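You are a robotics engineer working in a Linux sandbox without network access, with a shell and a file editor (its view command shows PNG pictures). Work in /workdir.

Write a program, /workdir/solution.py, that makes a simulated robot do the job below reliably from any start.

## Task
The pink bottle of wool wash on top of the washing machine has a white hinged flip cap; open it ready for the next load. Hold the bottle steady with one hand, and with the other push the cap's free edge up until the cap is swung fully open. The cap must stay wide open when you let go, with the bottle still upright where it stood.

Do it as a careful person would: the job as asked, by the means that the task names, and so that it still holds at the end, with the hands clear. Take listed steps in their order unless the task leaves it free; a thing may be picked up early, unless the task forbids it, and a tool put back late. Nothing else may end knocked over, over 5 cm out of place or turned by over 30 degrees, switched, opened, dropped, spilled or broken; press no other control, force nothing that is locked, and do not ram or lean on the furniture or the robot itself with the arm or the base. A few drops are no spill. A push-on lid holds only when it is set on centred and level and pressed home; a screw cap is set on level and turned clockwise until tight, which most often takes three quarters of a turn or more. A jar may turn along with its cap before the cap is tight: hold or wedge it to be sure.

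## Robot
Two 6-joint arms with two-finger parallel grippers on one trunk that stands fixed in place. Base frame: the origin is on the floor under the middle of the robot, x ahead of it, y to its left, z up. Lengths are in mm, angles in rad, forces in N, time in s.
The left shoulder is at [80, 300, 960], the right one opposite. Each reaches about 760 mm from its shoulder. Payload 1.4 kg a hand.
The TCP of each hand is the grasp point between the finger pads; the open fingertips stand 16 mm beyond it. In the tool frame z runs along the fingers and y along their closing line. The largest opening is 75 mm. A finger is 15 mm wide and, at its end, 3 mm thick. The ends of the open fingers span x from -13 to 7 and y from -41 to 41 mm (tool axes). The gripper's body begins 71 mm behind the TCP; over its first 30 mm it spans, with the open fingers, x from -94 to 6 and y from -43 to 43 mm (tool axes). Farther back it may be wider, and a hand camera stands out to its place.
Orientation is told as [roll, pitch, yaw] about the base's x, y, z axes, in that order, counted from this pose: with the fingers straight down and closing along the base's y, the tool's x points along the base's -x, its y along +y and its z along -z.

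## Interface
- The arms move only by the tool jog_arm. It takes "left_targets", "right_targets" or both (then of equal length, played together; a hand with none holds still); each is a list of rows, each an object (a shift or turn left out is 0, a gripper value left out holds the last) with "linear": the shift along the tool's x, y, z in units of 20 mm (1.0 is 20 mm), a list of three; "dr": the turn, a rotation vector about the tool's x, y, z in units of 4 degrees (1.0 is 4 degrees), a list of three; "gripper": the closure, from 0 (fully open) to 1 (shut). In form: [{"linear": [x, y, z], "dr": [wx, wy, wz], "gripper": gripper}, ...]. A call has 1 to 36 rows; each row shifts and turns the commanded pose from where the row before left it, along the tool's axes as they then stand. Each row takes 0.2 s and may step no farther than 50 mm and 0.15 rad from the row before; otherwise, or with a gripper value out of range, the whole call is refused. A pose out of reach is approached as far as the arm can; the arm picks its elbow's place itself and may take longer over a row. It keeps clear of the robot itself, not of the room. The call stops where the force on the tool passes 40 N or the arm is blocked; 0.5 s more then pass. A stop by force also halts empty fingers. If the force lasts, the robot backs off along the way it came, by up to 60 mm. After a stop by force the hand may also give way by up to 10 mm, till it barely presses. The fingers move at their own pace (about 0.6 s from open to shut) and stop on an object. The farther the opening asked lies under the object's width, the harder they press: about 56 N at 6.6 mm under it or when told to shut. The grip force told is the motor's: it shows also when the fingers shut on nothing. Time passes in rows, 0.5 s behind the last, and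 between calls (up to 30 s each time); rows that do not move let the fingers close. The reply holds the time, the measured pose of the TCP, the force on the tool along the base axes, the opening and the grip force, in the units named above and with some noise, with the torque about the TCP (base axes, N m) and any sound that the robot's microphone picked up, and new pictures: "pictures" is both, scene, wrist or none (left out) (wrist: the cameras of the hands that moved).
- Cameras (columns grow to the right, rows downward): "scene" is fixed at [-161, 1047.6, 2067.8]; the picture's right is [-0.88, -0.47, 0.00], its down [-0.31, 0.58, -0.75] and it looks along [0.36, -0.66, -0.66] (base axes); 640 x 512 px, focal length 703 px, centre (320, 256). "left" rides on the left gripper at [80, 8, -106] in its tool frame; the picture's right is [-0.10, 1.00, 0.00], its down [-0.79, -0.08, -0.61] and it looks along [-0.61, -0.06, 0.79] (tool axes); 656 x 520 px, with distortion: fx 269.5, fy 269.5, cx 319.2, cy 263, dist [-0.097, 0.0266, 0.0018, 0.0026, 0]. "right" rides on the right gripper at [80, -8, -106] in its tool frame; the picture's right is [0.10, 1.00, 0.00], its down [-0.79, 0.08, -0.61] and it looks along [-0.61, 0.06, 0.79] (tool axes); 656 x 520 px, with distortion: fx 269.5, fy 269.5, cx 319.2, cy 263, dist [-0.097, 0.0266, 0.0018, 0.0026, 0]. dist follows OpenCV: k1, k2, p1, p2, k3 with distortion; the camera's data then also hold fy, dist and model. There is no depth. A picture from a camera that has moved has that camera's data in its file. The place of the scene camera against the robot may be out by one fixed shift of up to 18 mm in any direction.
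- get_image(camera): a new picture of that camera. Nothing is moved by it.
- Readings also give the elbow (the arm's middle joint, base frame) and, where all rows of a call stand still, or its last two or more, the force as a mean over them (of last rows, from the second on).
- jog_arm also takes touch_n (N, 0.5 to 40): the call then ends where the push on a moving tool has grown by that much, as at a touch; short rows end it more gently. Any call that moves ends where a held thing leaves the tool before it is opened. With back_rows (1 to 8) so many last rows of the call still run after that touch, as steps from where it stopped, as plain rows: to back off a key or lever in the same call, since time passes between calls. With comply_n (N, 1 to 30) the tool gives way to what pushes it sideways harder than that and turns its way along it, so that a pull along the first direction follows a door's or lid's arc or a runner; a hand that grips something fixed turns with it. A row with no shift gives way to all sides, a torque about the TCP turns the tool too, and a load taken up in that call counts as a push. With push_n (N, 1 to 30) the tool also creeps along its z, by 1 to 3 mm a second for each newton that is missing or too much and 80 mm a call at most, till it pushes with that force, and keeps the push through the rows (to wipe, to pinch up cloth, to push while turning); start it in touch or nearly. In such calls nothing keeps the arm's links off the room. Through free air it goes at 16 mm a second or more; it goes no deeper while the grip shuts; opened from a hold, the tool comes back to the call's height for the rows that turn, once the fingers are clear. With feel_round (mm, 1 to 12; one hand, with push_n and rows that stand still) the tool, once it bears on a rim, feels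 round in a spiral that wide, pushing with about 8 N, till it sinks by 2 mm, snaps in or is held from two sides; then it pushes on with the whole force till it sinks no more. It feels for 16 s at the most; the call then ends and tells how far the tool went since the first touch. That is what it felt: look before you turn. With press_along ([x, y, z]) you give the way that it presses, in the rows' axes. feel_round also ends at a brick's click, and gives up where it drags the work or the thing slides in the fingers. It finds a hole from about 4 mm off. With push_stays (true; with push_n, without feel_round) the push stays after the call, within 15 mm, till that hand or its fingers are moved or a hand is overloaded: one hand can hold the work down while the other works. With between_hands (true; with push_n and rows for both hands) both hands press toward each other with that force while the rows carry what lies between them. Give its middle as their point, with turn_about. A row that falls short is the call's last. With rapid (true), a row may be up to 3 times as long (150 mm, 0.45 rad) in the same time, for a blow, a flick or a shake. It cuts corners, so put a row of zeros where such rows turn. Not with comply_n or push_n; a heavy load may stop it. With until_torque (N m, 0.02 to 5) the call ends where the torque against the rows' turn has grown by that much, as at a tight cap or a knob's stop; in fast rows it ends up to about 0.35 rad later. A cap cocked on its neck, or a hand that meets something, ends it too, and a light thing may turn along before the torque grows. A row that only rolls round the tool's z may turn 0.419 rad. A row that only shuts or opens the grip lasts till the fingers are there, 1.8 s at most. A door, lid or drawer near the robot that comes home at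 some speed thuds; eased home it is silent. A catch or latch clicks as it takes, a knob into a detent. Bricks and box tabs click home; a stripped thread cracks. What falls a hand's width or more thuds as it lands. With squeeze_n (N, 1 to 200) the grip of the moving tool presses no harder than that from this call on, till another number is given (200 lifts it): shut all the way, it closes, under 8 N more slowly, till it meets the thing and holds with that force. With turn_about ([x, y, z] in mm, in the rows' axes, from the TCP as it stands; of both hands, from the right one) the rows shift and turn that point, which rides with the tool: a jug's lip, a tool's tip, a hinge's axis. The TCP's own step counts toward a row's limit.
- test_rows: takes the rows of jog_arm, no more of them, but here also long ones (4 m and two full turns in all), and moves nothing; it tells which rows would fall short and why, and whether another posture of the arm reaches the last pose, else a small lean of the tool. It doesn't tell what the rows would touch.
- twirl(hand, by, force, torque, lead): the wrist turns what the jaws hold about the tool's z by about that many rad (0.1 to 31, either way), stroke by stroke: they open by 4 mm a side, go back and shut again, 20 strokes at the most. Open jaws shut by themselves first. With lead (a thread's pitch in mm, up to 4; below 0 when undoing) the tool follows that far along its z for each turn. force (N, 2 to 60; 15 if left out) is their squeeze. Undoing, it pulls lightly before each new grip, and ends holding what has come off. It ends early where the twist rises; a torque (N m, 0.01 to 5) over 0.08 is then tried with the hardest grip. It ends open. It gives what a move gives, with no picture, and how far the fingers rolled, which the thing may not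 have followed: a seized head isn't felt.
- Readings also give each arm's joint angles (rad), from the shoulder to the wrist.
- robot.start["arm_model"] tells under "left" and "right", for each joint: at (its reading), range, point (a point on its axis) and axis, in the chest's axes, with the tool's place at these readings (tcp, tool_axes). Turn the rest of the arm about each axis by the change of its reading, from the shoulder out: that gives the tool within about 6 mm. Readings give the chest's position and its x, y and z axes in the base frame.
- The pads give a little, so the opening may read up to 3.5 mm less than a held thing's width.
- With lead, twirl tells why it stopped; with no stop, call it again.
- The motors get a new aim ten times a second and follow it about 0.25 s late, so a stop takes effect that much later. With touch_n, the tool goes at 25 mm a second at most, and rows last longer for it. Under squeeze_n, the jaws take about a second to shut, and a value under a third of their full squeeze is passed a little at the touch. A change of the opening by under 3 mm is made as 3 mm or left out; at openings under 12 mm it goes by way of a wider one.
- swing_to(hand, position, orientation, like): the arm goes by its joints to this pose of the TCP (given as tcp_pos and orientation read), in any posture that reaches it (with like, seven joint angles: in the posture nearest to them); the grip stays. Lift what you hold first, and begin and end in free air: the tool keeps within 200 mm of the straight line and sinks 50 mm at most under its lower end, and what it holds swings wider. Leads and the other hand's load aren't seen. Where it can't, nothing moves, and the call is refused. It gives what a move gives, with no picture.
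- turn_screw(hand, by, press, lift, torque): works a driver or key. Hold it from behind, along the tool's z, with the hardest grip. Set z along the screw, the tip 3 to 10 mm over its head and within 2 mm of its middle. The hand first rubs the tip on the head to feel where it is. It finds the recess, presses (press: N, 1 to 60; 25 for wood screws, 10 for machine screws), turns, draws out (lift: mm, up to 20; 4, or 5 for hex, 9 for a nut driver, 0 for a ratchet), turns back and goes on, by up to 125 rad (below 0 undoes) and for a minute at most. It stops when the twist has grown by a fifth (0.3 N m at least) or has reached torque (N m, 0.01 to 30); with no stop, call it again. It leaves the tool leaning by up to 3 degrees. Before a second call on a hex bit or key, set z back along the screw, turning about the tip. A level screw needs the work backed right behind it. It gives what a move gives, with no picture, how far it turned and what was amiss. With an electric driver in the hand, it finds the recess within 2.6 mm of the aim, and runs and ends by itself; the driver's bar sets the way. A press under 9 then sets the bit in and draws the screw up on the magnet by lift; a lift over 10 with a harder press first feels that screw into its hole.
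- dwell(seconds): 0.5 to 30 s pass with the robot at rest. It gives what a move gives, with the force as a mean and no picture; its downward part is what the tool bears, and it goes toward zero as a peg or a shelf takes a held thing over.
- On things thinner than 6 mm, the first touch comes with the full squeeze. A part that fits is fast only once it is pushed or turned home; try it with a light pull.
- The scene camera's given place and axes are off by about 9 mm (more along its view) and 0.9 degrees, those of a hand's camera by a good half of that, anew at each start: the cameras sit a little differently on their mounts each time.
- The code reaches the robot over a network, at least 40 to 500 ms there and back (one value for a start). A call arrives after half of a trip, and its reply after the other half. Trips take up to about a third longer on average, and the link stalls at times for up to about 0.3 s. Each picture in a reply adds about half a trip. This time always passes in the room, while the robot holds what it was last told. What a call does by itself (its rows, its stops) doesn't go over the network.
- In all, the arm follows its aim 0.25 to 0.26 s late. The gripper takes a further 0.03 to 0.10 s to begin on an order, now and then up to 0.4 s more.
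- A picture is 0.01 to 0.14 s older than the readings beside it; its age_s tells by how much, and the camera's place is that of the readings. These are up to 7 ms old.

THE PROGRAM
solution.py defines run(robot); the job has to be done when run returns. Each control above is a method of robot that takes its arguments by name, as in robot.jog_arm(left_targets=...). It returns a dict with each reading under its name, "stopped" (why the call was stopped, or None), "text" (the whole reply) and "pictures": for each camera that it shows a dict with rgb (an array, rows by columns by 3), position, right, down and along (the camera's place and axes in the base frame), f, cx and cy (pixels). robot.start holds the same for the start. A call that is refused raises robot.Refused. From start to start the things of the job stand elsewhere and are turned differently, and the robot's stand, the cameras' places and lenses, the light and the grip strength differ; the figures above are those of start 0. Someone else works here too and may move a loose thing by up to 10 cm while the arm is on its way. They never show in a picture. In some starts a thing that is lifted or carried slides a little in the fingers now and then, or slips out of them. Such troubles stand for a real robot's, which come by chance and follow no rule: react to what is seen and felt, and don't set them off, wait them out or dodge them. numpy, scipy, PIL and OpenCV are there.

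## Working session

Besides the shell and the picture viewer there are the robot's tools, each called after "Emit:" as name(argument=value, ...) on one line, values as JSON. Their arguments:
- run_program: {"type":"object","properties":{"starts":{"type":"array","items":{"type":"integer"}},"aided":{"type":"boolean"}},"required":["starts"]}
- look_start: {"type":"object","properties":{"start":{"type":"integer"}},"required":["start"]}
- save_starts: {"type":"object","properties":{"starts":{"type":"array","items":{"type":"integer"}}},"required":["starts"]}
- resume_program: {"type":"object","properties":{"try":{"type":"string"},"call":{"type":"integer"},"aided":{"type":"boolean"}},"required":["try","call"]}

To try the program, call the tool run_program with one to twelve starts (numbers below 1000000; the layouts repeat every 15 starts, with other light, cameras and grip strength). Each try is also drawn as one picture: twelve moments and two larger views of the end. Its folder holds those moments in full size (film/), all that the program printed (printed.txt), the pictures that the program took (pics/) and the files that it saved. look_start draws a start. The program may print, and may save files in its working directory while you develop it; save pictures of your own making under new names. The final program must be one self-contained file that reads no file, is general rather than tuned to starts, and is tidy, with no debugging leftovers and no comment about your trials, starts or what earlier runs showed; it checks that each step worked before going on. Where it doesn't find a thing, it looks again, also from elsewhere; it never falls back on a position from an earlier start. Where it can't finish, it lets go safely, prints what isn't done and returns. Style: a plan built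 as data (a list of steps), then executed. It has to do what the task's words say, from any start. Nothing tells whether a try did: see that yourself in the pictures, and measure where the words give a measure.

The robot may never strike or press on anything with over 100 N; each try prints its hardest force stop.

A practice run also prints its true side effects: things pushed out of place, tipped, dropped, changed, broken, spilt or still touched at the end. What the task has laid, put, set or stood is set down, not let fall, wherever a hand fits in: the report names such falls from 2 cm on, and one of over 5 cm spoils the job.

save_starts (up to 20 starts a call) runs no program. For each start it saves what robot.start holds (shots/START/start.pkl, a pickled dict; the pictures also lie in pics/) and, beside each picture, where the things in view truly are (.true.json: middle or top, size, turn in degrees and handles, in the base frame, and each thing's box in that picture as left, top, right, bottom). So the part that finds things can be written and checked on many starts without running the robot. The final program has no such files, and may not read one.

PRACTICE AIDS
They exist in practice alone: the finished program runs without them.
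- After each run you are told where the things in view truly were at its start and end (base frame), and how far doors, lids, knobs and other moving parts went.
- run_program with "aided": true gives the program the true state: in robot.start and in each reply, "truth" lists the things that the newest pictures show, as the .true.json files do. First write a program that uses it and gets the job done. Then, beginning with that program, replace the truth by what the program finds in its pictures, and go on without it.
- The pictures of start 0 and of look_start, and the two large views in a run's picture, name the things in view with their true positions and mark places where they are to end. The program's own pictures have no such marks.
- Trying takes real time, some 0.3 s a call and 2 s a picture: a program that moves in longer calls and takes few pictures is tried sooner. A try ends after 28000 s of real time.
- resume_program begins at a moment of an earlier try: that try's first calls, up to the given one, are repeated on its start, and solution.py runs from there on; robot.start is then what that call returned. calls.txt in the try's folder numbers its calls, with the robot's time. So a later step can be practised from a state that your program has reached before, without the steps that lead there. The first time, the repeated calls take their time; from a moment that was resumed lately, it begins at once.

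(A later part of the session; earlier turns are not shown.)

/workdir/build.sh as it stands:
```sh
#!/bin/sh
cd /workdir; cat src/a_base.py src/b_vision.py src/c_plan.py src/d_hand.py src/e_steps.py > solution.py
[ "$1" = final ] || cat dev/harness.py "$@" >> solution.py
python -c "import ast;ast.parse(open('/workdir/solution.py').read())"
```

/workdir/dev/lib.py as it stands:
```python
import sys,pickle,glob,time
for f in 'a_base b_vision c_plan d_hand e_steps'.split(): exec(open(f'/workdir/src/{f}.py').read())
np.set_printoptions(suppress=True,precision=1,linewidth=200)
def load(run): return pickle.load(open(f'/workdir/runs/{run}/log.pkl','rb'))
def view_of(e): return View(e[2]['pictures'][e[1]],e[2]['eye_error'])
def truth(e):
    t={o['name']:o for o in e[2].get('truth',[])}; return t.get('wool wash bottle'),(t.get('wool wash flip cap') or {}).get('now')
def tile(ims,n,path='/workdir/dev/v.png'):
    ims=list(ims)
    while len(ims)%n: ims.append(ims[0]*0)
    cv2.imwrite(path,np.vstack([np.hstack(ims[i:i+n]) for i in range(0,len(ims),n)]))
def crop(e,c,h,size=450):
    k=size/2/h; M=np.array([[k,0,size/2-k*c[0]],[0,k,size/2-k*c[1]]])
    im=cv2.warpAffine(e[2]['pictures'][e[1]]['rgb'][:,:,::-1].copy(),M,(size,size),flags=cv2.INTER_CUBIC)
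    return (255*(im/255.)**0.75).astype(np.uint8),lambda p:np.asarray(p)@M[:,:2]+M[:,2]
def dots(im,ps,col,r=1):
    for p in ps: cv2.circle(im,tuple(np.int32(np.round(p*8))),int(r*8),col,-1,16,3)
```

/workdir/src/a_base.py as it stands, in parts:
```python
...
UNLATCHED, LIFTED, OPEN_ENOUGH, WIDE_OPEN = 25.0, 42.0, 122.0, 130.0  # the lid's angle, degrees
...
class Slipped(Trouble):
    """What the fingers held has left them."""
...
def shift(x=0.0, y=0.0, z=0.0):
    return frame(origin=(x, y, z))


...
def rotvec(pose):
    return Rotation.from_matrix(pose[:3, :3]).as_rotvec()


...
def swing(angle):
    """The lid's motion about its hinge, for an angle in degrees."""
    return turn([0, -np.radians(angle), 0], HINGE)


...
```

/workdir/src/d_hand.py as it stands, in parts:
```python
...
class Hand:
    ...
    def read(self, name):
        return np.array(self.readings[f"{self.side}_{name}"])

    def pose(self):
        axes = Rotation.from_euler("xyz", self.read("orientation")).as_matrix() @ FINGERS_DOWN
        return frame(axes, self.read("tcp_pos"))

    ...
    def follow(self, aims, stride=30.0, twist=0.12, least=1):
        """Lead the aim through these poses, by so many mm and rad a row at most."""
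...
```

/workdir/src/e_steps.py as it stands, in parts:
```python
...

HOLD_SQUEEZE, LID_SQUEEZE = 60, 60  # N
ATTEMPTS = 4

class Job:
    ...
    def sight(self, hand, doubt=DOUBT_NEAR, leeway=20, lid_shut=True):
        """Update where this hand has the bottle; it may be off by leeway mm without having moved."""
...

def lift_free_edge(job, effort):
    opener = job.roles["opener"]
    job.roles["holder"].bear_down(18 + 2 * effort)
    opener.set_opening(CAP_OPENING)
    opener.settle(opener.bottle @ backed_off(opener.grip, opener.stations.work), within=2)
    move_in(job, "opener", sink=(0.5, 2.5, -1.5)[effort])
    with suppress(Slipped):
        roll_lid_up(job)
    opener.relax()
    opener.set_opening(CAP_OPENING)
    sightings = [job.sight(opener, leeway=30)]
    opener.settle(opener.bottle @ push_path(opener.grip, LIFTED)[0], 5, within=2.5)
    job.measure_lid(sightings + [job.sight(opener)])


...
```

```bash
cd /workdir && cat dev/harness.py dev/e17.py dev/mkstate2.py dev/sum.py dev/tr.sh; head -c 600 dev/st.py; ls runs | tail -20
```

```text
import pickle, time, traceback
class Recorder:
    def __init__(s, robot): s.robot = robot; s.start = robot.start; s.Refused = robot.Refused; s.calls = []; s.log = []; s.last = robot.start
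    def __getattr__(s, name):
        def f(**k):
            r = getattr(s.robot, name)(**k)
            if name == 'get_image': r['reading'] = {a: b for a, b in s.last.items() if a != 'pictures'}; s.log.append((f'c{len(s.calls) + len(s.log) + 1}', k['camera'], r))
            else:
                s.calls.append((name, k, r))
                if name != 'test_rows': s.last = r
                if r.get('stopped'): print('STOPPED', r['stopped'])
            return r
        return f
def state(r):
    t = {o['name']: o for o in r.get('truth', [])}; b = t.get('wool wash bottle'); c = t.get('wool wash flip cap')
    return (b and (b['centre'], b['yaw'], b['tilt']), c and c.get('now'))
_run = run
def run(robot):
    np.set_printoptions(suppress=True, precision=1, linewidth=200)
    rec = Recorder(robot)
    try: _run(rec)
    finally:
        pickle.dump(rec.log, open('log.pkl', 'wb')); pickle.dump(rec.calls, open('calls.pkl', 'wb')); pickle.dump(dict(robot.start), open('start.pkl', 'wb'))

import io, sys
TRACE = []
def note(*a):
    b = io.StringIO(); print(*a, file=b); TRACE.append(b.getvalue()); open('trace.txt', 'w').write(''.join(TRACE))
def wrap(cls, name, after):
    f = getattr(cls, name)
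    def g(s, *a, **k):
        before = {h: h.bottle for h in getattr(s, 'hands', [])}
        r = f(s, *a, **k); after(s, r, before, *a); return r
    setattr(cls, name, g)
def where(h):
    T = inv(h.bottle) @ h.pose(); return T[:3, 3], np.degrees(rotvec(T @ inv(h.stations.work)))
def _sight(job, vs, before, h, *a):
    view = vs[0]
    d = inv(before[h]) @ h.bottle; r = h.robot.log[-1][2]; r['seen'] = h.bottle
    note('  sight', len(h.robot.log) - 1, h.side, h.station, 'd', apply(d, FIT_PIVOT) - FIT_PIVOT, np.degrees(rotvec(d)), f'like {likeness(view, h.bottle):.2f}', 'off work', where(h)[0] - h.stations.work[:3, 3], 'tilt', np.degrees(h.bottle[:2, 2]))
def _look(h, view, before):
    r = h.robot.log[-1][2]; r.update(guess=h.bottle, eye_error=view.eye - r['pictures'][h.side]['position'], station=h.station, tool=h.pose())
    if 'truth' in r: note('  look', len(h.robot.log) - 1, h.side, h.robot.log[-1][0], *state(r))
wrap(Job, 'measure_lid', lambda j, r, b, *a: note('  LID', j.lid_angle)); wrap(Job, 'sight', _sight); wrap(Hand, 'look', _look)
wrap(Hand, 'settle', lambda h, r, b, goal, *a: note('  settle', h.side, f"t{h.readings['clock']:.0f}", (h.pose() - goal)[:3, 3] @ h.bottle[:3, :3], np.degrees(rotvec(h.pose() @ inv(goal)))))
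wrap(Hand, 'squeeze', lambda h, r, b, *a: note('  squeeze', h.side, r, h.read('gripper_force')))
def traced(name, f):
    def g(job, *a):
        h = job.roles.get('holder'); p = h and h.pose()
        note(name, 'call', sum(map(len, (job.hands[0].robot.log, job.hands[0].robot.calls))))
        try: return f(job, *a)
        except Trouble as e: note('  TROUBLE', e); raise
        finally:
            if f is share_out and job.roles: note('  ', job.bottle[:2, 3], round(np.degrees(facing_of(job.bottle))), [h.grip[:3] for h in job.roles.values()])
            if h and h.station == 'work': note('  holder moved', (h.pose() - p)[:3, 3] @ h.bottle[:3, :3], np.degrees(rotvec(h.pose() @ inv(p))) @ h.bottle[:3, :3], h.read('opening'))
    return g
PLAN[:] = [(n, traced(n, f), *a) for n, f, *a in PLAN]
def _run(robot):
    job = restore(robot); H, O = job.roles['holder'], job.roles['opener']
    H.bear_down(DOWN); O.set_opening(CAP_OPENING); O.settle(O.bottle @ backed_off(O.grip, O.stations.work), within=2); move_in(job, 'opener', SINK)
    B, p0, f = O.bottle, O.pose(), Job.sight; A = B[:3, :3]; h0 = H.pose(); c = apply(inv(p0) @ B, HINGE)
    def g(*a, **k):
        r = f(*a, **k); ang = lambda P: -(np.degrees(rotvec(P @ inv(p0))) @ A)[1]; (_, _, tilt), lid = state(robot.log[-1][2])
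        print('a%.0f r%.0f pull%.0f lean%.1f t%d L%.1f T%.2f o%.1f' % (ang(O.aim), ang(O.pose()), apply(inv(B) @ O.aim, c)[0] + 16, np.degrees(rotvec(inv(B) @ O.bottle)[1]), tilt, lid, (O.read('wrist_torque') @ A)[1], O.read('opening')), np.int32(O.read('ft_force') @ A), np.int32((H.pose() - h0)[:3, 3] @ A)); return r
    Job.sight = g
    with suppress(Trouble): roll_lid_up(job)
DOWN, SINK, LID_SQUEEZE = 18, 0.5, 60
# usage: mkstate2.py RUN STEP -> dev/st.py with restore(robot); prints the call number to resume from
import sys,pickle,base64,zlib,runpy,os,numpy as np
run=os.path.abspath('runs/'+sys.argv[1]); K=int(sys.argv[2]); os.chdir('/tmp')
G=runpy.run_path(run+'/solution.py')
calls=pickle.load(open(run+'/calls.pkl','rb')); log=pickle.load(open(run+'/log.pkl','rb'))
class Replay:
    start=pickle.load(open(run+'/start.pkl','rb')); Refused=KeyError
    def get_image(s,**k): return log.pop(0)[2]
    def __getattr__(s,n): return lambda **k: calls.pop(0)[2]
rec=G['Recorder'](Replay()); job=G['Job'](rec)
for n,f,*a in G['PLAN'][:K]: f(job,*a)
S={'job':{k:v for k,v in vars(job).items() if k not in('hands','roles')},'roles':{r:h.side for r,h in job.roles.items()},
   'readings':{k:v for k,v in job.hands[0].readings.items() if k not in('pictures','text','truth')}}
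for h in job.hands: S[h.side]={k:(tuple(v) if isinstance(v,tuple) else v) for k,v in vars(h).items() if k not in('robot','chain','readings','partner')}
open('/workdir/dev/st.py','w').write(f'''
import base64, zlib
def restore(robot):
    S = pickle.loads(zlib.decompress(base64.b64decode({base64.b64encode(zlib.compress(pickle.dumps(S)))!r})))
    robot.start = S['readings']; job = Job(robot); vars(job).update(S['job']); job.roles = {{r: job.hands[s == 'right'] for r, s in S['roles'].items()}}
    for h in job.hands:
        vars(h).update(S[h.side]); h.grip = Grip(*h.grip); h.stations = Stations(*h.stations)
    return job
''')
print('resume at call',len(rec.log)+len(rec.calls),'next step:',G['PLAN'][K][0])
# one-paragraph summary per run: lid/tilt sequence and events
import sys,re,glob
for run in sorted(sum((glob.glob('runs/'+a) for a in sys.argv[1:]),[]),key=lambda r:(r[:9],int(r.split('start')[1]))):
    out=[run[5:]]; last=None; first=None
    for l in open(run+'/trace.txt'):
        l=re.sub(r'\s+',' ',l).strip().replace('[ ','[')
        m=re.match(r'look \d+ \w+ c\d+ \(\[(.*?), (.*?), .*?\], (.*?), (.*?)\) (.*)',l)
        if m:
            x,y,w,t=map(float,m.groups()[:4]); first=first or (x,y,w); k=f"{x-first[0]:.0f},{y-first[1]:.0f},y{(w-first[2]+180)%360-180:.0f},t{t:.0f},L{m[5].replace('-0.0','0').replace('.0','')}"
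            if k!=last: out.append(k)
            last=k
        elif l.startswith('sight'):
            d=[float(v) for v in re.search(r' d \[(.*?)\]',l)[1].split()]; n=sum(v*v for v in d)**.5; like=float(re.search(r'like (\S+)',l)[1])
            if n>8 or like<.85: out.append(f'<s{l.split()[1]} {l.split()[3]} d{n:.0f} {like}>')
        elif l.startswith(('squeeze','LID','TROUBLE')): out.append('['+l.replace('squeeze ','sq ')[:90]+']')
        elif l.startswith('let go of the bottle'): out.append('[letgo]')
        elif l.startswith('['): out.append(l[l.index('[('):].replace("'",'').replace(' ',''))
    print(' '.join(out))
#!/bin/sh
# compact trace
sed -e 's/\.0,/,/g' -e 's/\.0\]/]/g' -e 's/  */ /g' -e 's/\[ /[/g' -e 's/ \]/]/g' runs/$1/trace.txt | awk -v from="${2:-choose}" '$0 ~ from {on=1} on {k=$0; sub(/^ look [0-9]+ [a-z]+ c[0-9]+ /,"",k); if ($1=="look") { if (k==last) next; last=k } print}'

import base64, zlib
def restore(robot):
    S = pickle.loads(zlib.decompress(base64.b64decode(b'eJzMugk4lW33PixTCKVkyhhJIvNQYS9T5nme2WxT5iHTnlRUEnsbMpZSoZIGJSSuUpqkUiSSojI0oCSNvntHeZ73/f3e9/m+//cdx3cfDsfe+7zWutY672td1zrvvams+W98mX5dpDy5TJbQSHwe4wU7PjIuLoyQlykQER8elbTBxz8yhrAhPD4sLsQvJsYvKS+T2yeG4B8ZERsXE+8fl5ebl8n2a2Re5uKIgLkhuXkWTGl5hovwebvy7PPkLBZZsFqwpucFL85kC4hLiiIwjJgDtfP27J7DWTIX6eRZW1ubz2LXr38WTHF5+D2GVFZmuYq9qUM4p8lduiLeoy1M81dXgT5+QIsC85/jfo/7jRvWWq18t9MDMf2P18TcOFoG/M/4wrg8LIxMzrCQAB+/iCCMlWDWTPZYf78wvxgsh+AVhhxzA/khLx3LJD6TLSYyjBA7R2RwZFgAISYvkzWMEBiXl8keGUWIYLxniwkJCo7DBnPEEPwCQiK022_start7
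023_start7
024_start0
025_start0
026_start0
026_start12
026_start3
026_start5
026_start7
027_start3
028_start3
029_start1
029_start2
029_start4
029_start5
029_start6
030_start1
030_start4
030_start5
031_start5
```

```bash
cd /workdir && diff <(sed -n '/^def roll_lid_up/,/^def push_wide_open/p' runs/030_start1/solution.py) <(sed -n '/^def roll_lid_up/,/^def push_wide_open/p' src/e_steps.py); cat runs/031*/printed.txt | cut -c1-220 | head -50; python dev/sum.py '030*'
```

```text
2c2,5
<     """With a pad on the free edge and one behind the hinge, turn the hand about the hinge."""
---
>     """With a pad on the free edge and one behind the hinge, turn the hand about the hinge.
> 
>     The catch tips the bottle along with its lid, so the hand pulls against that as it goes.
>     """
6,14c9,23
<     start, upright = opener.pose(), opener.bottle
<     for angle in (0, 4, 8, 12, 16, 20, 26, 34, LIFTED):
<         opener.follow([upright @ swing(angle) @ inv(upright) @ start], twist=0.05)
<         if angle >= 8:
<             job.lid_angle = angle
<             job.sight(opener)
<         if abs(rotvec(inv(upright) @ opener.bottle)[1]) > np.radians(6):
<             opener.follow([start], twist=0.03)
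<             raise Slipped("the bottle tips along with its lid")
---
>     upright, start = opener.bottle, inv(opener.bottle) @ opener.pose()
>     angle = pull = 0.0
>     for _ in range(24):
>         opener.follow([upright @ shift(x=pull) @ swing(angle) @ start], stride=3, twist=0.05)
>         job.sight(opener, lid_shut=False)
>         lean = np.degrees(rotvec(inv(upright) @ opener.bottle)[1])
>         if abs(lean) > 7:
>             break
>         if angle >= LIFTED:
>             return
>         pull = np.clip(pull - 2.5 * (lean - np.clip(lean, -0.5, 0.5)), 0, 30)
>         if abs(lean) < 2:
>             angle = min(angle + (3 if angle < 24 else 6), LIFTED)
>     opener.follow([upright @ start], stride=3, twist=0.03)
>     raise Slipped("the bottle tips along with its lid")
a0 r0 pull1 lean0.0 t0 L0.0 T0.00 o31.0 [2 0 0] [0 0 0]
a3 r2 pull1 lean-0.5 t0 L0.1 T0.30 o31.0 [6 0 4] [0 0 0]
a6 r4 pull1 lean-1.3 t1 L0.1 T0.42 o31.0 [ 6 -1  5] [0 0 0]
a9 r6 pull3 lean-1.8 t2 L0.2 T0.56 o31.0 [5 1 5] [-1 -1  0]
a12 r8 pull6 lean-2.2 t3 L0.2 T0.63 o31.0 [2 0 5] [-2 -1  0]
a12 r8 pull10 lean-2.1 t3 L0.2 T0.54 o31.0 [-4  2  0] [-2 -1  0]
a12 r8 pull14 lean-2.0 t3 L0.2 T0.44 o31.0 [-5  4  0] [-2 -1  0]
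a12 r7 pull18 lean-1.9 t3 L0.1 T0.52 o31.0 [-6  3  0] [-1 -1  0]
a15 r9 pull21 lean-2.0 t3 L0.3 T0.82 o31.4 [0 1 6] [-1 -1  0]
a15 r9 pull25 lean-1.8 t3 L0.3 T0.78 o31.4 [-7  3  1] [-1 -1  0]
a18 r10 pull29 lean-2.4 t3 L0.4 T0.95 o31.4 [-5  3  4] [-1 -2  0]
a18 r10 pull31 lean-2.3 t3 L0.3 T1.00 o31.4 [-2  3  6] [-1 -2  0]
a18 r10 pull31 lean-2.1 t3 L0.3 T0.94 o31.4 [-2  3  6] [-1 -2  0]
a18 r10 pull31 lean-2.4 t3 L0.3 T0.92 o31.4 [-2  2  6] [-1 -2  0]
a18 r10 pull31 lean-2.3 t3 L0.3 T0.98 o31.4 [-2  2  4] [-1 -2  0]
a18 r10 pull31 lean-2.0 t3 L0.3 T0.93 o31.4 [-3  2  5] [-1 -2  0]
a21 r13 pull31 lean-2.2 t3 L1.6 T1.10 o31.4 [0 2 8] [ 0 -2  1]
a21 r13 pull31 lean-2.3 t3 L1.6 T1.00 o31.4 [-1  2  6] [ 0 -2  1]
a21 r13 pull31 lean-2.2 t3 L1.6 T1.02 o31.4 [-2  3  6] [ 0 -2  1]
a21 r13 pull31 lean-2.4 t3 L1.6 T1.00 o31.4 [-2  3  7] [ 0 -2  1]
a21 r13 pull31 lean-2.5 t3 L1.6 T1.01 o31.4 [-2  3  6] [ 0 -2  1]
a21 r13 pull31 lean-2.3 t3 L1.6 T1.05 o31.4 [-2  3  6] [ 0 -2  1]
a21 r13 pull31 lean-2.4 t3 L1.6 T1.01 o31.4 [-1  2  5] [ 0 -2  1]
a21 r13 pull31 lean-2.6 t3 L1.6 T1.01 o31.4 [-1  3  5] [ 0 -2  1]
030_start1 0,0,y0,t0,L0 [(left,10,7),(right,130,65)] <s6 above d22 0.93> [LID 0.0] [sq left 58.3 51.9] [sq right 31.0 52.1] -1,-3,y0,t2,L0.2 -1,-5,y0,t4,L0.4 -2,-7,y0,t5,L0.7 -2,-6,y0,t5,L6.7 -2,-6,y0,t5,L13.1 2,-1,y-1,t1,L39.3 2,-1,y-1,t1,L48.5 2,-1,y-1,t0,L48.6 [LID 45.0] 2,-1,y-2,t0,L130 [LID 130.0] [letgo] 1,1,y-2,t0,L130 <s29 above d9 0.95> [LID 130.0]
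030_start4 0,0,y0,t0,L0 [(left,10,7),(right,130,53)] <s6 above d9 0.95> <s7 before d13 0.95> <s9 above d9 0.96> [LID 5.0] [sq left 57.8 50.9] 3,-1,y0,t0,L0 [sq right 31.2 50.5] 3,-2,y0,t1,L0.2 2,-5,y0,t3,L0.2 2,-6,y0,t3,L0.4 2,-6,y0,t3,L6.8 3,-5,y0,t3,L14 8,0,y0,t0,L38.7 8,0,y1,t0,L47.7 8,0,y1,t0,L47.6 8,0,y0,t0,L47.6 [LID 47.5] 8,0,y0,t0,L130 [LID 130.0] [letgo] 7,1,y1,t0,L130 <s29 above d21 0.94> [LID 130.0]
030_start5 0,0,y0,t0,L0 [(left,20,7),(right,130,53)] [LID 5.0] [sq left 57.3 51.2] -1,1,y-1,t0,L0 [sq right 31.0 50.8] -2,-2,y-1,t2,L0.2 -3,-4,y-1,t4,L0.2 -3,-6,y-1,t6,L0.3 -3,-6,y-1,t8,L0.3 1,2,y-1,t1,L0 <s23 work d14 0.97> [LID 5.0] 2,3,y-1,t0,L0 [sq right 31.0 51.1] 0,-1,y-2,t4,L0.1 -1,-4,y-2,t5,L0.2 -2,-6,y-2,t7,L0.2 2,1,y-2,t1,L0 <s31 work d13 0.97> [LID 5.0] 3,2,y-2,t0,L0 [sq right 31.0 50.7] 2,0,y-2,t2,L0.2 1,-2,y-3,t4,L0.2 0,-4,y-3,t5,L0.3 0,-5,y-3,t6,L0.4 0,-4,y-2,t6,L9 1,-4,y-2,t5,L18.7 3,0,y-2,t2,L43.9 3,1,y-2,t1,L44 [LID 47.5] 3,1,y-3,t1,L130 [LID 127.5] [letgo] 1,2,y-3,t0,L130 <s47 above d10 0.96> [LID 130.0]
```

```bash
cd /workdir && python - <<'E'
import re
s=open('src/e_steps.py').read()
a=s.index("    upright, start = opener.bottle, inv(opener.bottle) @ opener.pose()"); b=s.index("def lift_free_edge")
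s=s[:a]+'''    upright, start, pull = opener.bottle, inv(opener.bottle) @ opener.pose(), 0.0
    for angle in (0, 4, 8, 12, 16, 20, 24, 29, 35, LIFTED):
        opener.follow([upright @ shift(x=pull) @ swing(angle) @ start], stride=3, twist=0.05)
        job.sight(opener, lid_shut=False)
        lean = -np.degrees(rotvec(inv(upright) @ opener.bottle)[1])
        if abs(lean) > MOST_LEAN:
            opener.follow([upright @ start], stride=3, twist=0.03)
            raise Slipped("the bottle tips along with its lid")
        pull = np.clip(0.6 * pull + 4 * lean, 0, MOST_PULL)


'''+s[b:]
s=s.replace("ATTEMPTS = 4","MOST_LEAN, MOST_PULL = 8, 20  # degrees, mm\nATTEMPTS = 4")
open('src/e_steps.py','w').write(s)
E
./build.sh && python dev/mock.py 2 1:20 | tail -5 && ./build.sh dev/st.py dev/e17.py
```

```text
2 calls 80 sights 26 gap 8 unreach 0 home [0, 0] OK 
1:20 calls 87 sights 30 gap 9 unreach 0 home [0, 0] Could not push the cap's free edge up. OK 
```

Emit:
resume_program(try="030_start5", call=56, aided=true)

```text
start 5: the program ran to its end; ended at 132 s after 36 calls; force stops 0; side effects: wool wash is still touched; wool wash cap is still touched; picture: runs/032_start5/film.png
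truly, at the start (base frame, mm): wool wash bottle middle [500.0, -103.0, 927.0], turned 144.0 degrees; wool wash flip cap middle [500.0, -103.0, 1007.0], turned to -0.0 degrees (shut 0.0, open 130.0); washing machine start button middle [444.0, -295.0, 760.0], slid to -0.0 (shut 0.0, open 2.0); tumble dryer start button middle [424.0, 345.0, 760.0], slid to -0.0 (shut 0.0, open 2.0); detergent tablet middle [530.0, -270.0, 858.0], turned 80.0 degrees; washing machine power button middle [444.0, -190.0, 760.0], slid to -0.0 (shut 0.0, open 2.0); tumble dryer power button middle [424.0, 450.0, 760.0], slid to -0.0 (shut 0.0, open 2.0); detergent tablet middle [610.0, -260.0, 858.0], turned 105.0 degrees; washing machine soap drawer middle [527.0, 146.0, 770.0], slid to 0.0 (shut 0.0, open 200.0); washing machine program dial middle [436.0, -35.0, 776.0], turned to 0.0 degrees (shut 0.0, open 315.0); tumble dryer program dial middle [416.0, 605.0, 776.0], turned to 0.0 degrees (shut 0.0, open 315.0); laundry token middle [720.0, -270.0, 852.0], turned 120.0 degrees; laundry basket middle [680.0, 600.0, 985.0], turned -90.0 degrees
truly, at the end (base frame, mm): wool wash bottle middle [506.0, -99.0, 927.0], turned 145.0 degrees; wool wash flip cap middle [504.0, -104.0, 1019.0], turned to 47.0 degrees (shut 0.0, open 130.0); washing machine program dial middle [436.0, -35.0, 776.0], turned to 0.0 degrees (shut 0.0, open 315.0); detergent tablet middle [530.0, -270.0, 858.0], turned 80.0 degrees; detergent tablet middle [610.0, -260.0, 858.0], turned 105.0 degrees; laundry token middle [720.0, -270.0, 852.0], turned 120.0 degrees; washing machine soap drawer middle [527.0, 146.0, 770.0], slid to 0.0 (shut 0.0, open 200.0); token tin lid middle [848.0, -250.0, 888.0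], turned to -0.0 degrees (shut 0.0, open 100.0); token tin middle [850.0, -250.0, 867.0], turned -95.0 degrees
truly, parts that move: wool wash flip cap turns from 0 (shut) to 130 (open) degrees: -0 at the start, -0 to 47 on the way, 47 at the end; washing machine start button slides from 0 (shut) to 2 (open) mm: -0 at the start, -0 to -0 on the way, -0 at the end; tumble dryer start button slides from 0 (shut) to 2 (open) mm: -0 at the start, -0 to -0 on the way, -0 at the end; washing machine power button slides from 0 (shut) to 2 (open) mm: -0 at the start, -0 to -0 on the way, -0 at the end; tumble dryer power button slides from 0 (shut) to 2 (open) mm: -0 at the start, -0 to -0 on the way, -0 at the end; washing machine soap drawer slides from 0 (shut) to 200 (open) mm: 0 at the start, 0 to 0 on the way, 0 at the end; washing machine program dial turns from 0 (shut) to 315 (open) degrees: 0 at the start, 0 to 0 on the way, 0 at the end; tumble dryer program dial turns from 0 (shut) to 315 (open) degrees: 0 at the start, 0 to 0 on the way, 0 at the end
a0 r0 pull1 lean-0.0 t0 L0.0 T-0.00 o31.0 [0 0 0] [0 0 0]
a4 r3 pull1 lean-0.8 t1 L0.1 T0.37 o31.0 [5 0 3] [0 0 0]
a8 r5 pull4 lean-1.5 t2 L0.1 T0.45 o31.0 [-1  2  0] [-1  0  0]
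a12 r8 pull9 lean-1.7 t3 L0.2 T0.63 o31.4 [3 0 5] [-2 -1  0]
a16 r11 pull12 lean-2.8 t4 L0.3 T0.91 o31.4 [4 0 7] [-3 -2  0]
a20 r13 pull19 lean-3.1 t4 L1.0 T1.07 o31.4 [3 0 7] [-4 -2  0]
a24 r19 pull21 lean-2.1 t2 L9.1 T0.64 o32.3 [1 0 5] [ 1 -3  0]
a29 r25 pull21 lean-1.4 t2 L14.7 T0.69 o33.0 [0 1 6] [ 1 -3  0]
a35 r32 pull18 lean-0.7 t2 L24.7 T0.50 o33.6 [0 0 4] [ 2 -2  0]
a42 r40 pull14 lean0.6 t1 L47.0 T0.23 o30.7 [-2  1  4] [ 5 -3  0]
```

```bash
cd /workdir && sed -i 's/^DOWN, SINK, LID_SQUEEZE = .*/DOWN, SINK, LID_SQUEEZE = 24, -1.0, 60/' dev/e17.py && ./build.sh dev/st.py dev/e17.py
```

```text
(no output)
```

Emit:
resume_program(try="030_start5", call=56, aided=true)

```text
start 5: the program ran to its end; ended at 124 s after 30 calls; force stops 0; side effects: wool wash is still touched; wool wash cap is still touched; picture: runs/033_start5/film.png
truly, at the start (base frame, mm): wool wash bottle middle [500.0, -103.0, 927.0], turned 144.0 degrees; wool wash flip cap middle [500.0, -103.0, 1007.0], turned to -0.0 degrees (shut 0.0, open 130.0); washing machine start button middle [444.0, -295.0, 760.0], slid to -0.0 (shut 0.0, open 2.0); tumble dryer start button middle [424.0, 345.0, 760.0], slid to -0.0 (shut 0.0, open 2.0); detergent tablet middle [530.0, -270.0, 858.0], turned 80.0 degrees; washing machine power button middle [444.0, -190.0, 760.0], slid to -0.0 (shut 0.0, open 2.0); tumble dryer power button middle [424.0, 450.0, 760.0], slid to -0.0 (shut 0.0, open 2.0); detergent tablet middle [610.0, -260.0, 858.0], turned 105.0 degrees; washing machine soap drawer middle [527.0, 146.0, 770.0], slid to 0.0 (shut 0.0, open 200.0); washing machine program dial middle [436.0, -35.0, 776.0], turned to 0.0 degrees (shut 0.0, open 315.0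); tumble dryer program dial middle [416.0, 605.0, 776.0], turned to 0.0 degrees (shut 0.0, open 315.0); laundry token middle [720.0, -270.0, 852.0], turned 120.0 degrees; laundry basket middle [680.0, 600.0, 985.0], turned -90.0 degrees
truly, at the end (base frame, mm): wool wash bottle middle [502.0, -102.0, 927.0], turned 144.0 degrees; wool wash flip cap middle [500.0, -107.0, 1018.0], turned to 45.0 degrees (shut 0.0, open 130.0); washing machine program dial middle [436.0, -35.0, 776.0], turned to 0.0 degrees (shut 0.0, open 315.0); detergent tablet middle [530.0, -270.0, 858.0], turned 80.0 degrees; detergent tablet middle [610.0, -260.0, 858.0], turned 105.0 degrees; laundry token middle [720.0, -270.0, 852.0], turned 120.0 degrees; washing machine soap drawer middle [527.0, 146.0, 770.0], slid to 0.0 (shut 0.0, open 200.0); token tin lid middle [848.0, -250.0, 888.0], turned to -0.0 degrees (shut 0.0, open 100.0); token tin middle [850.0, -250.0, 867.0], turned -95.0 degrees
truly, parts that move: wool wash flip cap turns from 0 (shut) to 130 (open) degrees: -0 at the start, -0 to 45 on the way, 45 at the end; washing machine start button slides from 0 (shut) to 2 (open) mm: -0 at the start, -0 to -0 on the way, -0 at the end; tumble dryer start button slides from 0 (shut) to 2 (open) mm: -0 at the start, -0 to -0 on the way, -0 at the end; washing machine power button slides from 0 (shut) to 2 (open) mm: -0 at the start, -0 to -0 on the way, -0 at the end; tumble dryer power button slides from 0 (shut) to 2 (open) mm: -0 at the start, -0 to -0 on the way, -0 at the end; washing machine soap drawer slides from 0 (shut) to 200 (open) mm: 0 at the start, 0 to 0 on the way, 0 at the end; washing machine program dial turns from 0 (shut) to 315 (open) degrees: 0 at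 the start, 0 to 0 on the way, 0 at the end; tumble dryer program dial turns from 0 (shut) to 315 (open) degrees: 0 at the start, 0 to 0 on the way, 0 at the end
a-0 r-0 pull-0 lean-0.1 t1 L0.0 T0.05 o31.0 [-2  1  0] [0 0 0]
a4 r2 pull0 lean-0.9 t1 L0.1 T0.30 o31.0 [2 1 1] [0 0 0]
a8 r5 pull4 lean-1.8 t2 L0.2 T0.56 o31.0 [5 0 5] [-1  0  0]
a12 r7 pull9 lean-1.6 t2 L0.3 T0.66 o31.0 [0 1 4] [-1 -1  0]
a16 r10 pull12 lean-2.5 t3 L0.4 T0.77 o31.4 [0 2 4] [-2 -2  0]
a20 r14 pull17 lean-2.3 t3 L3.2 T0.73 o31.4 [0 1 5] [-2 -2  0]
a24 r19 pull19 lean-0.7 t2 L11.6 T0.58 o32.3 [3 0 5] [ 0 -1  0]
a29 r25 pull14 lean-0.1 t1 L17.5 T0.53 o33.0 [0 2 4] [ 0 -1  0]
a35 r32 pull9 lean0.0 t1 L28.3 T0.40 o32.6 [0 1 1] [ 0 -1  0]
a42 r41 pull5 lean0.5 t1 L45.0 T0.19 o30.7 [0 0 3] [ 1 -1  0]
```

```bash
cd /workdir && sed -i 's/bear_down(18 + 2 \* effort)/bear_down(HOLD_DOWN)/; s/sink=(0.5, 2.5, -1.5)\[effort\]/sink=(-0.7, 1.5, -2.0)[effort]/; s/^HOLD_SQUEEZE, LID_SQUEEZE = 60, 60  # N/HOLD_SQUEEZE, HOLD_DOWN, LID_SQUEEZE = 60, 23, 60  # N/' src/e_steps.py && ./build.sh && python dev/mock.py 2 1:20 | tail -5
```

```text
2 calls 80 sights 26 gap 8 unreach 0 home [0, 0] OK 
1:20 calls 87 sights 30 gap 9 unreach 0 home [0, 0] Could not push the cap's free edge up. OK 
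```

Emit:
run_program(starts=[2,3,6,8,9,10], aided=true)

```text
start 2: the program ran to its end; ended at 145 s after 119 calls; force stops 0; side effects: none; picture: runs/034_start2/film.png
truly, at the start (base frame, mm): wool wash bottle middle [454.0, -35.0, 927.0], turned -152.0 degrees; wool wash flip cap middle [454.0, -35.0, 1007.0], turned to -0.0 degrees (shut 0.0, open 130.0); detergent tablet middle [480.0, -320.0, 858.0], turned 80.0 degrees; washing machine start button middle [394.0, -345.0, 760.0], slid to -0.0 (shut 0.0, open 2.0); washing machine power button middle [394.0, -240.0, 760.0], slid to -0.0 (shut 0.0, open 2.0); tumble dryer start button middle [374.0, 295.0, 760.0], slid to -0.0 (shut 0.0, open 2.0); detergent tablet middle [560.0, -310.0, 858.0], turned 105.0 degrees; tumble dryer power button middle [374.0, 400.0, 760.0], slid to -0.0 (shut 0.0, open 2.0); washing machine program dial middle [386.0, -85.0, 776.0], turned to 0.0 degrees (shut 0.0, open 315.0); laundry token middle [670.0, -320.0, 852.0], turned 120.0 degrees; tumble dryer program dial middle [366.0, 555.0, 776.0], turned to 0.0 degrees (shut 0.0, open 315.0); washing machine soap drawer middle [477.0, 96.0, 770.0], slid to 0.0 (shut 0.0, open 200.0); token tin lid middle [798.0, -300.0, 888.0], turned to -0.0 degrees (shut 0.0, open 100.0); token tin middle [800.0, -300.0, 867.0], turned -95.0 degrees; laundry basket middle [630.0, 550.0, 985.0], turned -90.0 degrees
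truly, at the end (base frame, mm): wool wash bottle middle [456.0, -35.0, 927.0], turned -151.0 degrees; wool wash flip cap middle [469.0, -60.0, 1015.0], turned to 130.0 degrees (shut 0.0, open 130.0); detergent tablet middle [480.0, -320.0, 858.0], turned 80.0 degrees; tumble dryer start button middle [374.0, 295.0, 760.0], slid to -0.0 (shut 0.0, open 2.0); washing machine power button middle [394.0, -240.0, 760.0], slid to -0.0 (shut 0.0, open 2.0); washing machine start button middle [394.0, -345.0, 760.0], slid to -0.0 (shut 0.0, open 2.0); washing machine program dial middle [386.0, -85.0, 776.0], turned to 0.0 degrees (shut 0.0, open 315.0); detergent tablet middle [560.0, -310.0, 858.0], turned 105.0 degrees; washing machine soap drawer middle [477.0, 96.0, 770.0], slid to 0.0 (shut 0.0, open 200.0); laundry token middle [670.0, -320.0, 852.0], turned 120.0 degrees
truly, parts that move: wool wash flip cap turns from 0 (shut) to 130 (open) degrees: -0 at the start, -0 to 130 on the way, 130 at the end; washing machine start button slides from 0 (shut) to 2 (open) mm: -0 at the start, -0 to -0 on the way, -0 at the end; washing machine power button slides from 0 (shut) to 2 (open) mm: -0 at the start, -0 to -0 on the way, -0 at the end; tumble dryer start button slides from 0 (shut) to 2 (open) mm: -0 at the start, -0 to -0 on the way, -0 at the end; tumble dryer power button slides from 0 (shut) to 2 (open) mm: -0 at the start, -0 to -0 on the way, -0 at the end; washing machine program dial turns from 0 (shut) to 315 (open) degrees: 0 at the start, 0 to 0 on the way, 0 at the end; tumble dryer program dial turns from 0 (shut) to 315 (open) degrees: 0 at the start, 0 to 0 on the way, 0 at the end; washing machine soap drawer slides from 0 (shut) to 200 (open)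 mm: 0 at the start, 0 to 0 on the way, 0 at the end
The cap is wide open and the bottle stands upright.

start 3: the program ran to its end; ended at 200 s after 133 calls; force stops 0; side effects: none; picture: runs/034_start3/film.png
truly, at the start (base frame, mm): wool wash bottle middle [595.0, 47.0, 927.0], turned 23.0 degrees; wool wash flip cap middle [595.0, 47.0, 1007.0], turned to -0.0 degrees (shut 0.0, open 130.0); detergent tablet middle [480.0, -320.0, 858.0], turned 80.0 degrees; washing machine start button middle [394.0, -345.0, 760.0], slid to -0.0 (shut 0.0, open 2.0); washing machine power button middle [394.0, -240.0, 760.0], slid to -0.0 (shut 0.0, open 2.0); tumble dryer start button middle [374.0, 295.0, 760.0], slid to -0.0 (shut 0.0, open 2.0); detergent tablet middle [560.0, -310.0, 858.0], turned 105.0 degrees; tumble dryer power button middle [374.0, 400.0, 760.0], slid to -0.0 (shut 0.0, open 2.0); washing machine program dial middle [386.0, -85.0, 776.0], turned to 0.0 degrees (shut 0.0, open 315.0); laundry token middle [670.0, -320.0, 852.0], turned 120.0 degrees; tumble dryer program dial middle [366.0, 555.0, 776.0], turned to 0.0 degrees (shut 0.0, open 315.0); washing machine soap drawer middle [477.0, 96.0, 770.0], slid to 0.0 (shut 0.0, open 200.0); token tin lid middle [798.0, -300.0, 888.0], turned to -0.0 degrees (shut 0.0, open 100.0); token tin middle [800.0, -300.0, 867.0], turned -95.0 degrees; laundry basket middle [630.0, 550.0, 985.0], turned -90.0 degrees
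truly, at the end (base frame, mm): wool wash bottle middle [597.0, 45.0, 927.0], turned 24.0 degrees; wool wash flip cap middle [585.0, 71.0, 1015.0], turned to 130.0 degrees (shut 0.0, open 130.0); detergent tablet middle [480.0, -320.0, 858.0], turned 80.0 degrees; tumble dryer start button middle [374.0, 295.0, 760.0], slid to -0.0 (shut 0.0, open 2.0); washing machine power button middle [394.0, -240.0, 760.0], slid to -0.0 (shut 0.0, open 2.0); washing machine start button middle [394.0, -345.0, 760.0], slid to -0.0 (shut 0.0, open 2.0); washing machine program dial middle [386.0, -85.0, 776.0], turned to 0.0 degrees (shut 0.0, open 315.0); detergent tablet middle [560.0, -310.0, 858.0], turned 105.0 degrees; washing machine soap drawer middle [477.0, 96.0, 770.0], slid to 0.0 (shut 0.0, open 200.0); tumble dryer program dial middle [366.0, 555.0, 776.0], turned to 0.0 degrees (shut 0.0, open 315.0); laundry token middle [670.0, -320.0, 852.0], turned 120.0 degrees
truly, parts that move: wool wash flip cap turns from 0 (shut) to 130 (open) degrees: -0 at the start, -0 to 130 on the way, 130 at the end; washing machine start button slides from 0 (shut) to 2 (open) mm: -0 at the start, -0 to -0 on the way, -0 at the end; washing machine power button slides from 0 (shut) to 2 (open) mm: -0 at the start, -0 to -0 on the way, -0 at the end; tumble dryer start button slides from 0 (shut) to 2 (open) mm: -0 at the start, -0 to -0 on the way, -0 at the end; tumble dryer power button slides from 0 (shut) to 2 (open) mm: -0 at the start, -0 to -0 on the way, -0 at the end; washing machine program dial turns from 0 (shut) to 315 (open) degrees: 0 at the start, 0 to 0 on the way, 0 at the end; tumble dryer program dial turns from 0 (shut) to 315 (open) degrees: 0 at the start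, 0 to 0 on the way, 0 at the end; washing machine soap drawer slides from 0 (shut) to 200 (open) mm: 0 at the start, 0 to 0 on the way, 0 at the end
The cap is wide open and the bottle stands upright.

start 6: the program ran to its end; ended at 150 s after 102 calls; force stops 0; side effects: none; picture: runs/034_start6/film.png
truly, at the start (base frame, mm): wool wash bottle middle [479.0, 18.0, 927.0], turned -168.0 degrees; wool wash flip cap middle [479.0, 18.0, 1007.0], turned to -0.0 degrees (shut 0.0, open 130.0); detergent tablet middle [480.0, -270.0, 858.0], turned 80.0 degrees; washing machine start button middle [394.0, -295.0, 760.0], slid to -0.0 (shut 0.0, open 2.0); tumble dryer start button middle [374.0, 345.0, 760.0], slid to -0.0 (shut 0.0, open 2.0); washing machine power button middle [394.0, -190.0, 760.0], slid to -0.0 (shut 0.0, open 2.0); detergent tablet middle [560.0, -260.0, 858.0], turned 105.0 degrees; tumble dryer power button middle [374.0, 450.0, 760.0], slid to -0.0 (shut 0.0, open 2.0); washing machine soap drawer middle [477.0, 146.0, 770.0], slid to 0.0 (shut 0.0, open 200.0); laundry token middle [670.0, -270.0, 852.0], turned 120.0 degrees; washing machine program dial middle [386.0, -35.0, 776.0], turned to 0.0 degrees (shut 0.0, open 315.0); tumble dryer program dial middle [366.0, 605.0, 776.0], turned to 0.0 degrees (shut 0.0, open 315.0); token tin lid middle [798.0, -250.0, 888.0], turned to -0.0 degrees (shut 0.0, open 100.0); token tin middle [800.0, -250.0, 867.0], turned -95.0 degrees
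truly, at the end (base frame, mm): wool wash bottle middle [479.0, 20.0, 927.0], turned -168.0 degrees; wool wash flip cap middle [485.0, -7.0, 1015.0], turned to 130.0 degrees (shut 0.0, open 130.0); detergent tablet middle [480.0, -270.0, 858.0], turned 80.0 degrees; washing machine start button middle [394.0, -295.0, 760.0], slid to -0.0 (shut 0.0, open 2.0); washing machine power button middle [394.0, -190.0, 760.0], slid to -0.0 (shut 0.0, open 2.0); tumble dryer start button middle [374.0, 345.0, 760.0], slid to -0.0 (shut 0.0, open 2.0); detergent tablet middle [560.0, -260.0, 858.0], turned 105.0 degrees; washing machine soap drawer middle [477.0, 146.0, 770.0], slid to 0.0 (shut 0.0, open 200.0); washing machine program dial middle [386.0, -35.0, 776.0], turned to 0.0 degrees (shut 0.0, open 315.0); laundry token middle [670.0, -270.0, 852.0], turned 120.0 degrees
truly, parts that move: wool wash flip cap turns from 0 (shut) to 130 (open) degrees: -0 at the start, -0 to 130 on the way, 130 at the end; washing machine start button slides from 0 (shut) to 2 (open) mm: -0 at the start, -0 to -0 on the way, -0 at the end; tumble dryer start button slides from 0 (shut) to 2 (open) mm: -0 at the start, -0 to -0 on the way, -0 at the end; washing machine power button slides from 0 (shut) to 2 (open) mm: -0 at the start, -0 to -0 on the way, -0 at the end; tumble dryer power button slides from 0 (shut) to 2 (open) mm: -0 at the start, -0 to -0 on the way, -0 at the end; washing machine soap drawer slides from 0 (shut) to 200 (open) mm: 0 at the start, 0 to 0 on the way, 0 at the end; washing machine program dial turns from 0 (shut) to 315 (open) degrees: 0 at the start, 0 to 0 on the way, 0 at the end; tumble dryer program dial turns from 0 (shut) to 315 (open) degrees: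 0 at the start, 0 to 0 on the way, 0 at the end
The cap is wide open and the bottle stands upright.

start 8: the program ran to its end; ended at 122 s after 95 calls; force stops 0; side effects: none; picture: runs/034_start8/film.png
truly, at the start (base frame, mm): wool wash bottle middle [433.0, 116.0, 927.0], turned 80.0 degrees; wool wash flip cap middle [433.0, 116.0, 1007.0], turned to -0.0 degrees (shut 0.0, open 130.0); detergent tablet middle [480.0, -220.0, 858.0], turned 80.0 degrees; washing machine start button middle [394.0, -245.0, 760.0], slid to -0.0 (shut 0.0, open 2.0); tumble dryer start button middle [374.0, 395.0, 760.0], slid to -0.0 (shut 0.0, open 2.0); washing machine soap drawer middle [477.0, 196.0, 770.0], slid to 0.0 (shut 0.0, open 200.0); detergent tablet middle [560.0, -210.0, 858.0], turned 105.0 degrees; washing machine power button middle [394.0, -140.0, 760.0], slid to -0.0 (shut 0.0, open 2.0); tumble dryer power button middle [374.0, 500.0, 760.0], slid to -0.0 (shut 0.0, open 2.0); laundry token middle [670.0, -220.0, 852.0], turned 120.0 degrees; washing machine program dial middle [386.0, 15.0, 776.0], turned to 0.0 degrees (shut 0.0, open 315.0); tumble dryer program dial middle [366.0, 655.0, 776.0], turned to 0.0 degrees (shut 0.0, open 315.0); token tin lid middle [798.0, -200.0, 888.0], turned to -0.0 degrees (shut 0.0, open 100.0); token tin middle [800.0, -200.0, 867.0], turned -95.0 degrees; laundry basket middle [630.0, 650.0, 985.0], turned -90.0 degrees
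truly, at the end (base frame, mm): wool wash bottle middle [441.0, 114.0, 927.0], turned 80.0 degrees; wool wash flip cap middle [414.0, 119.0, 1015.0], turned to 130.0 degrees (shut 0.0, open 130.0); detergent tablet middle [480.0, -220.0, 858.0], turned 80.0 degrees; washing machine start button middle [394.0, -245.0, 760.0], slid to -0.0 (shut 0.0, open 2.0); washing machine power button middle [394.0, -140.0, 760.0], slid to -0.0 (shut 0.0, open 2.0); tumble dryer start button middle [374.0, 395.0, 760.0], slid to -0.0 (shut 0.0, open 2.0); detergent tablet middle [560.0, -210.0, 858.0], turned 105.0 degrees; washing machine soap drawer middle [477.0, 196.0, 770.0], slid to 0.0 (shut 0.0, open 200.0); washing machine program dial middle [386.0, 15.0, 776.0], turned to 0.0 degrees (shut 0.0, open 315.0); laundry token middle [670.0, -220.0, 852.0], turned 120.0 degrees
truly, parts that move: wool wash flip cap turns from 0 (shut) to 130 (open) degrees: -0 at the start, -0 to 130 on the way, 130 at the end; washing machine start button slides from 0 (shut) to 2 (open) mm: -0 at the start, -0 to -0 on the way, -0 at the end; tumble dryer start button slides from 0 (shut) to 2 (open) mm: -0 at the start, -0 to -0 on the way, -0 at the end; washing machine soap drawer slides from 0 (shut) to 200 (open) mm: 0 at the start, 0 to 0 on the way, 0 at the end; washing machine power button slides from 0 (shut) to 2 (open) mm: -0 at the start, -0 to -0 on the way, -0 at the end; tumble dryer power button slides from 0 (shut) to 2 (open) mm: -0 at the start, -0 to -0 on the way, -0 at the end; washing machine program dial turns from 0 (shut) to 315 (open) degrees: 0 at the start, 0 to 0 on the way, 0 at the end; tumble dryer program dial turns from 0 (shut) to 315 (open) degrees: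 0 at the start, 0 to 0 on the way, 0 at the end
The cap is wide open and the bottle stands upright.

start 9: the program ran to its end; ended at 151 s after 112 calls; force stops 0; side effects: none; picture: runs/034_start9/film.png
truly, at the start (base frame, mm): wool wash bottle middle [585.0, -73.0, 927.0], turned -116.0 degrees; wool wash flip cap middle [585.0, -73.0, 1007.0], turned to -0.0 degrees (shut 0.0, open 130.0); detergent tablet middle [480.0, -320.0, 858.0], turned 80.0 degrees; washing machine start button middle [394.0, -345.0, 760.0], slid to -0.0 (shut 0.0, open 2.0); washing machine power button middle [394.0, -240.0, 760.0], slid to -0.0 (shut 0.0, open 2.0); tumble dryer start button middle [374.0, 295.0, 760.0], slid to -0.0 (shut 0.0, open 2.0); detergent tablet middle [560.0, -310.0, 858.0], turned 105.0 degrees; tumble dryer power button middle [374.0, 400.0, 760.0], slid to -0.0 (shut 0.0, open 2.0); washing machine program dial middle [386.0, -85.0, 776.0], turned to 0.0 degrees (shut 0.0, open 315.0); laundry token middle [670.0, -320.0, 852.0], turned 120.0 degrees; tumble dryer program dial middle [366.0, 555.0, 776.0], turned to 0.0 degrees (shut 0.0, open 315.0); washing machine soap drawer middle [477.0, 96.0, 770.0], slid to 0.0 (shut 0.0, open 200.0); token tin lid middle [798.0, -300.0, 888.0], turned to -0.0 degrees (shut 0.0, open 100.0); token tin middle [800.0, -300.0, 867.0], turned -95.0 degrees; laundry basket middle [630.0, 550.0, 985.0], turned -90.0 degrees
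truly, at the end (base frame, mm): wool wash bottle middle [585.0, -74.0, 927.0], turned -114.0 degrees; wool wash flip cap middle [611.0, -86.0, 1015.0], turned to 130.0 degrees (shut 0.0, open 130.0); detergent tablet middle [480.0, -320.0, 858.0], turned 80.0 degrees; tumble dryer start button middle [374.0, 295.0, 760.0], slid to -0.0 (shut 0.0, open 2.0); washing machine power button middle [394.0, -240.0, 760.0], slid to -0.0 (shut 0.0, open 2.0); washing machine start button middle [394.0, -345.0, 760.0], slid to -0.0 (shut 0.0, open 2.0); washing machine program dial middle [386.0, -85.0, 776.0], turned to 0.0 degrees (shut 0.0, open 315.0); detergent tablet middle [560.0, -310.0, 858.0], turned 105.0 degrees; washing machine soap drawer middle [477.0, 96.0, 770.0], slid to 0.0 (shut 0.0, open 200.0); laundry token middle [670.0, -320.0, 852.0], turned 120.0 degrees
truly, parts that move: wool wash flip cap turns from 0 (shut) to 130 (open) degrees: -0 at the start, -0 to 130 on the way, 130 at the end; washing machine start button slides from 0 (shut) to 2 (open) mm: -0 at the start, -0 to -0 on the way, -0 at the end; washing machine power button slides from 0 (shut) to 2 (open) mm: -0 at the start, -0 to -0 on the way, -0 at the end; tumble dryer start button slides from 0 (shut) to 2 (open) mm: -0 at the start, -0 to -0 on the way, -0 at the end; tumble dryer power button slides from 0 (shut) to 2 (open) mm: -0 at the start, -0 to -0 on the way, -0 at the end; washing machine program dial turns from 0 (shut) to 315 (open) degrees: 0 at the start, 0 to 0 on the way, 0 at the end; tumble dryer program dial turns from 0 (shut) to 315 (open) degrees: 0 at the start, 0 to 0 on the way, 0 at the end; washing machine soap drawer slides from 0 (shut) to 200 (open)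 mm: 0 at the start, 0 to 0 on the way, 0 at the end
The cap is wide open and the bottle stands upright.

start 10: the program ran to its end; ended at 161 s after 126 calls; force stops 0; side effects: none; picture: runs/034_start10/film.png
truly, at the start (base frame, mm): wool wash bottle middle [614.0, 119.0, 927.0], turned -23.0 degrees; wool wash flip cap middle [614.0, 119.0, 1007.0], turned to -0.0 degrees (shut 0.0, open 130.0); detergent tablet middle [480.0, -220.0, 858.0], turned 80.0 degrees; washing machine start button middle [394.0, -245.0, 760.0], slid to -0.0 (shut 0.0, open 2.0); tumble dryer start button middle [374.0, 395.0, 760.0], slid to -0.0 (shut 0.0, open 2.0); washing machine soap drawer middle [477.0, 196.0, 770.0], slid to 0.0 (shut 0.0, open 200.0); detergent tablet middle [560.0, -210.0, 858.0], turned 105.0 degrees; washing machine power button middle [394.0, -140.0, 760.0], slid to -0.0 (shut 0.0, open 2.0); tumble dryer power button middle [374.0, 500.0, 760.0], slid to -0.0 (shut 0.0, open 2.0); laundry token middle [670.0, -220.0, 852.0], turned 120.0 degrees; washing machine program dial middle [386.0, 15.0, 776.0], turned to 0.0 degrees (shut 0.0, open 315.0); token tin lid middle [798.0, -200.0, 888.0], turned to -0.0 degrees (shut 0.0, open 100.0); token tin middle [800.0, -200.0, 867.0], turned -95.0 degrees; laundry basket middle [630.0, 650.0, 985.0], turned -90.0 degrees; spin dryer lever middle [519.0, -610.0, 581.0], turned to -0.0 degrees (shut 0.0, open 90.0)
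truly, at the end (base frame, mm): wool wash bottle middle [614.0, 121.0, 927.0], turned -23.0 degrees; wool wash flip cap middle [625.0, 147.0, 1015.0], turned to 130.0 degrees (shut 0.0, open 130.0); detergent tablet middle [480.0, -220.0, 858.0], turned 80.0 degrees; washing machine start button middle [394.0, -245.0, 760.0], slid to -0.0 (shut 0.0, open 2.0); washing machine power button middle [394.0, -140.0, 760.0], slid to -0.0 (shut 0.0, open 2.0); tumble dryer start button middle [374.0, 395.0, 760.0], slid to -0.0 (shut 0.0, open 2.0); detergent tablet middle [560.0, -210.0, 858.0], turned 105.0 degrees; washing machine soap drawer middle [477.0, 196.0, 770.0], slid to 0.0 (shut 0.0, open 200.0); washing machine program dial middle [386.0, 15.0, 776.0], turned to 0.0 degrees (shut 0.0, open 315.0); laundry token middle [670.0, -220.0, 852.0], turned 120.0 degrees
truly, parts that move: wool wash flip cap turns from 0 (shut) to 130 (open) degrees: -0 at the start, -0 to 130 on the way, 130 at the end; washing machine start button slides from 0 (shut) to 2 (open) mm: -0 at the start, -0 to -0 on the way, -0 at the end; tumble dryer start button slides from 0 (shut) to 2 (open) mm: -0 at the start, -0 to -0 on the way, -0 at the end; washing machine soap drawer slides from 0 (shut) to 200 (open) mm: 0 at the start, 0 to 0 on the way, 0 at the end; washing machine power button slides from 0 (shut) to 2 (open) mm: -0 at the start, -0 to -0 on the way, -0 at the end; tumble dryer power button slides from 0 (shut) to 2 (open) mm: -0 at the start, -0 to -0 on the way, -0 at the end; washing machine program dial turns from 0 (shut) to 315 (open) degrees: 0 at the start, 0 to 0 on the way, 0 at the end; token tin lid turns from 0 (shut) to 100 (open) degrees: -0 at the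 start, -0 to -0 on the way, -0 at the end
The cap is wide open and the bottle stands upright.
```

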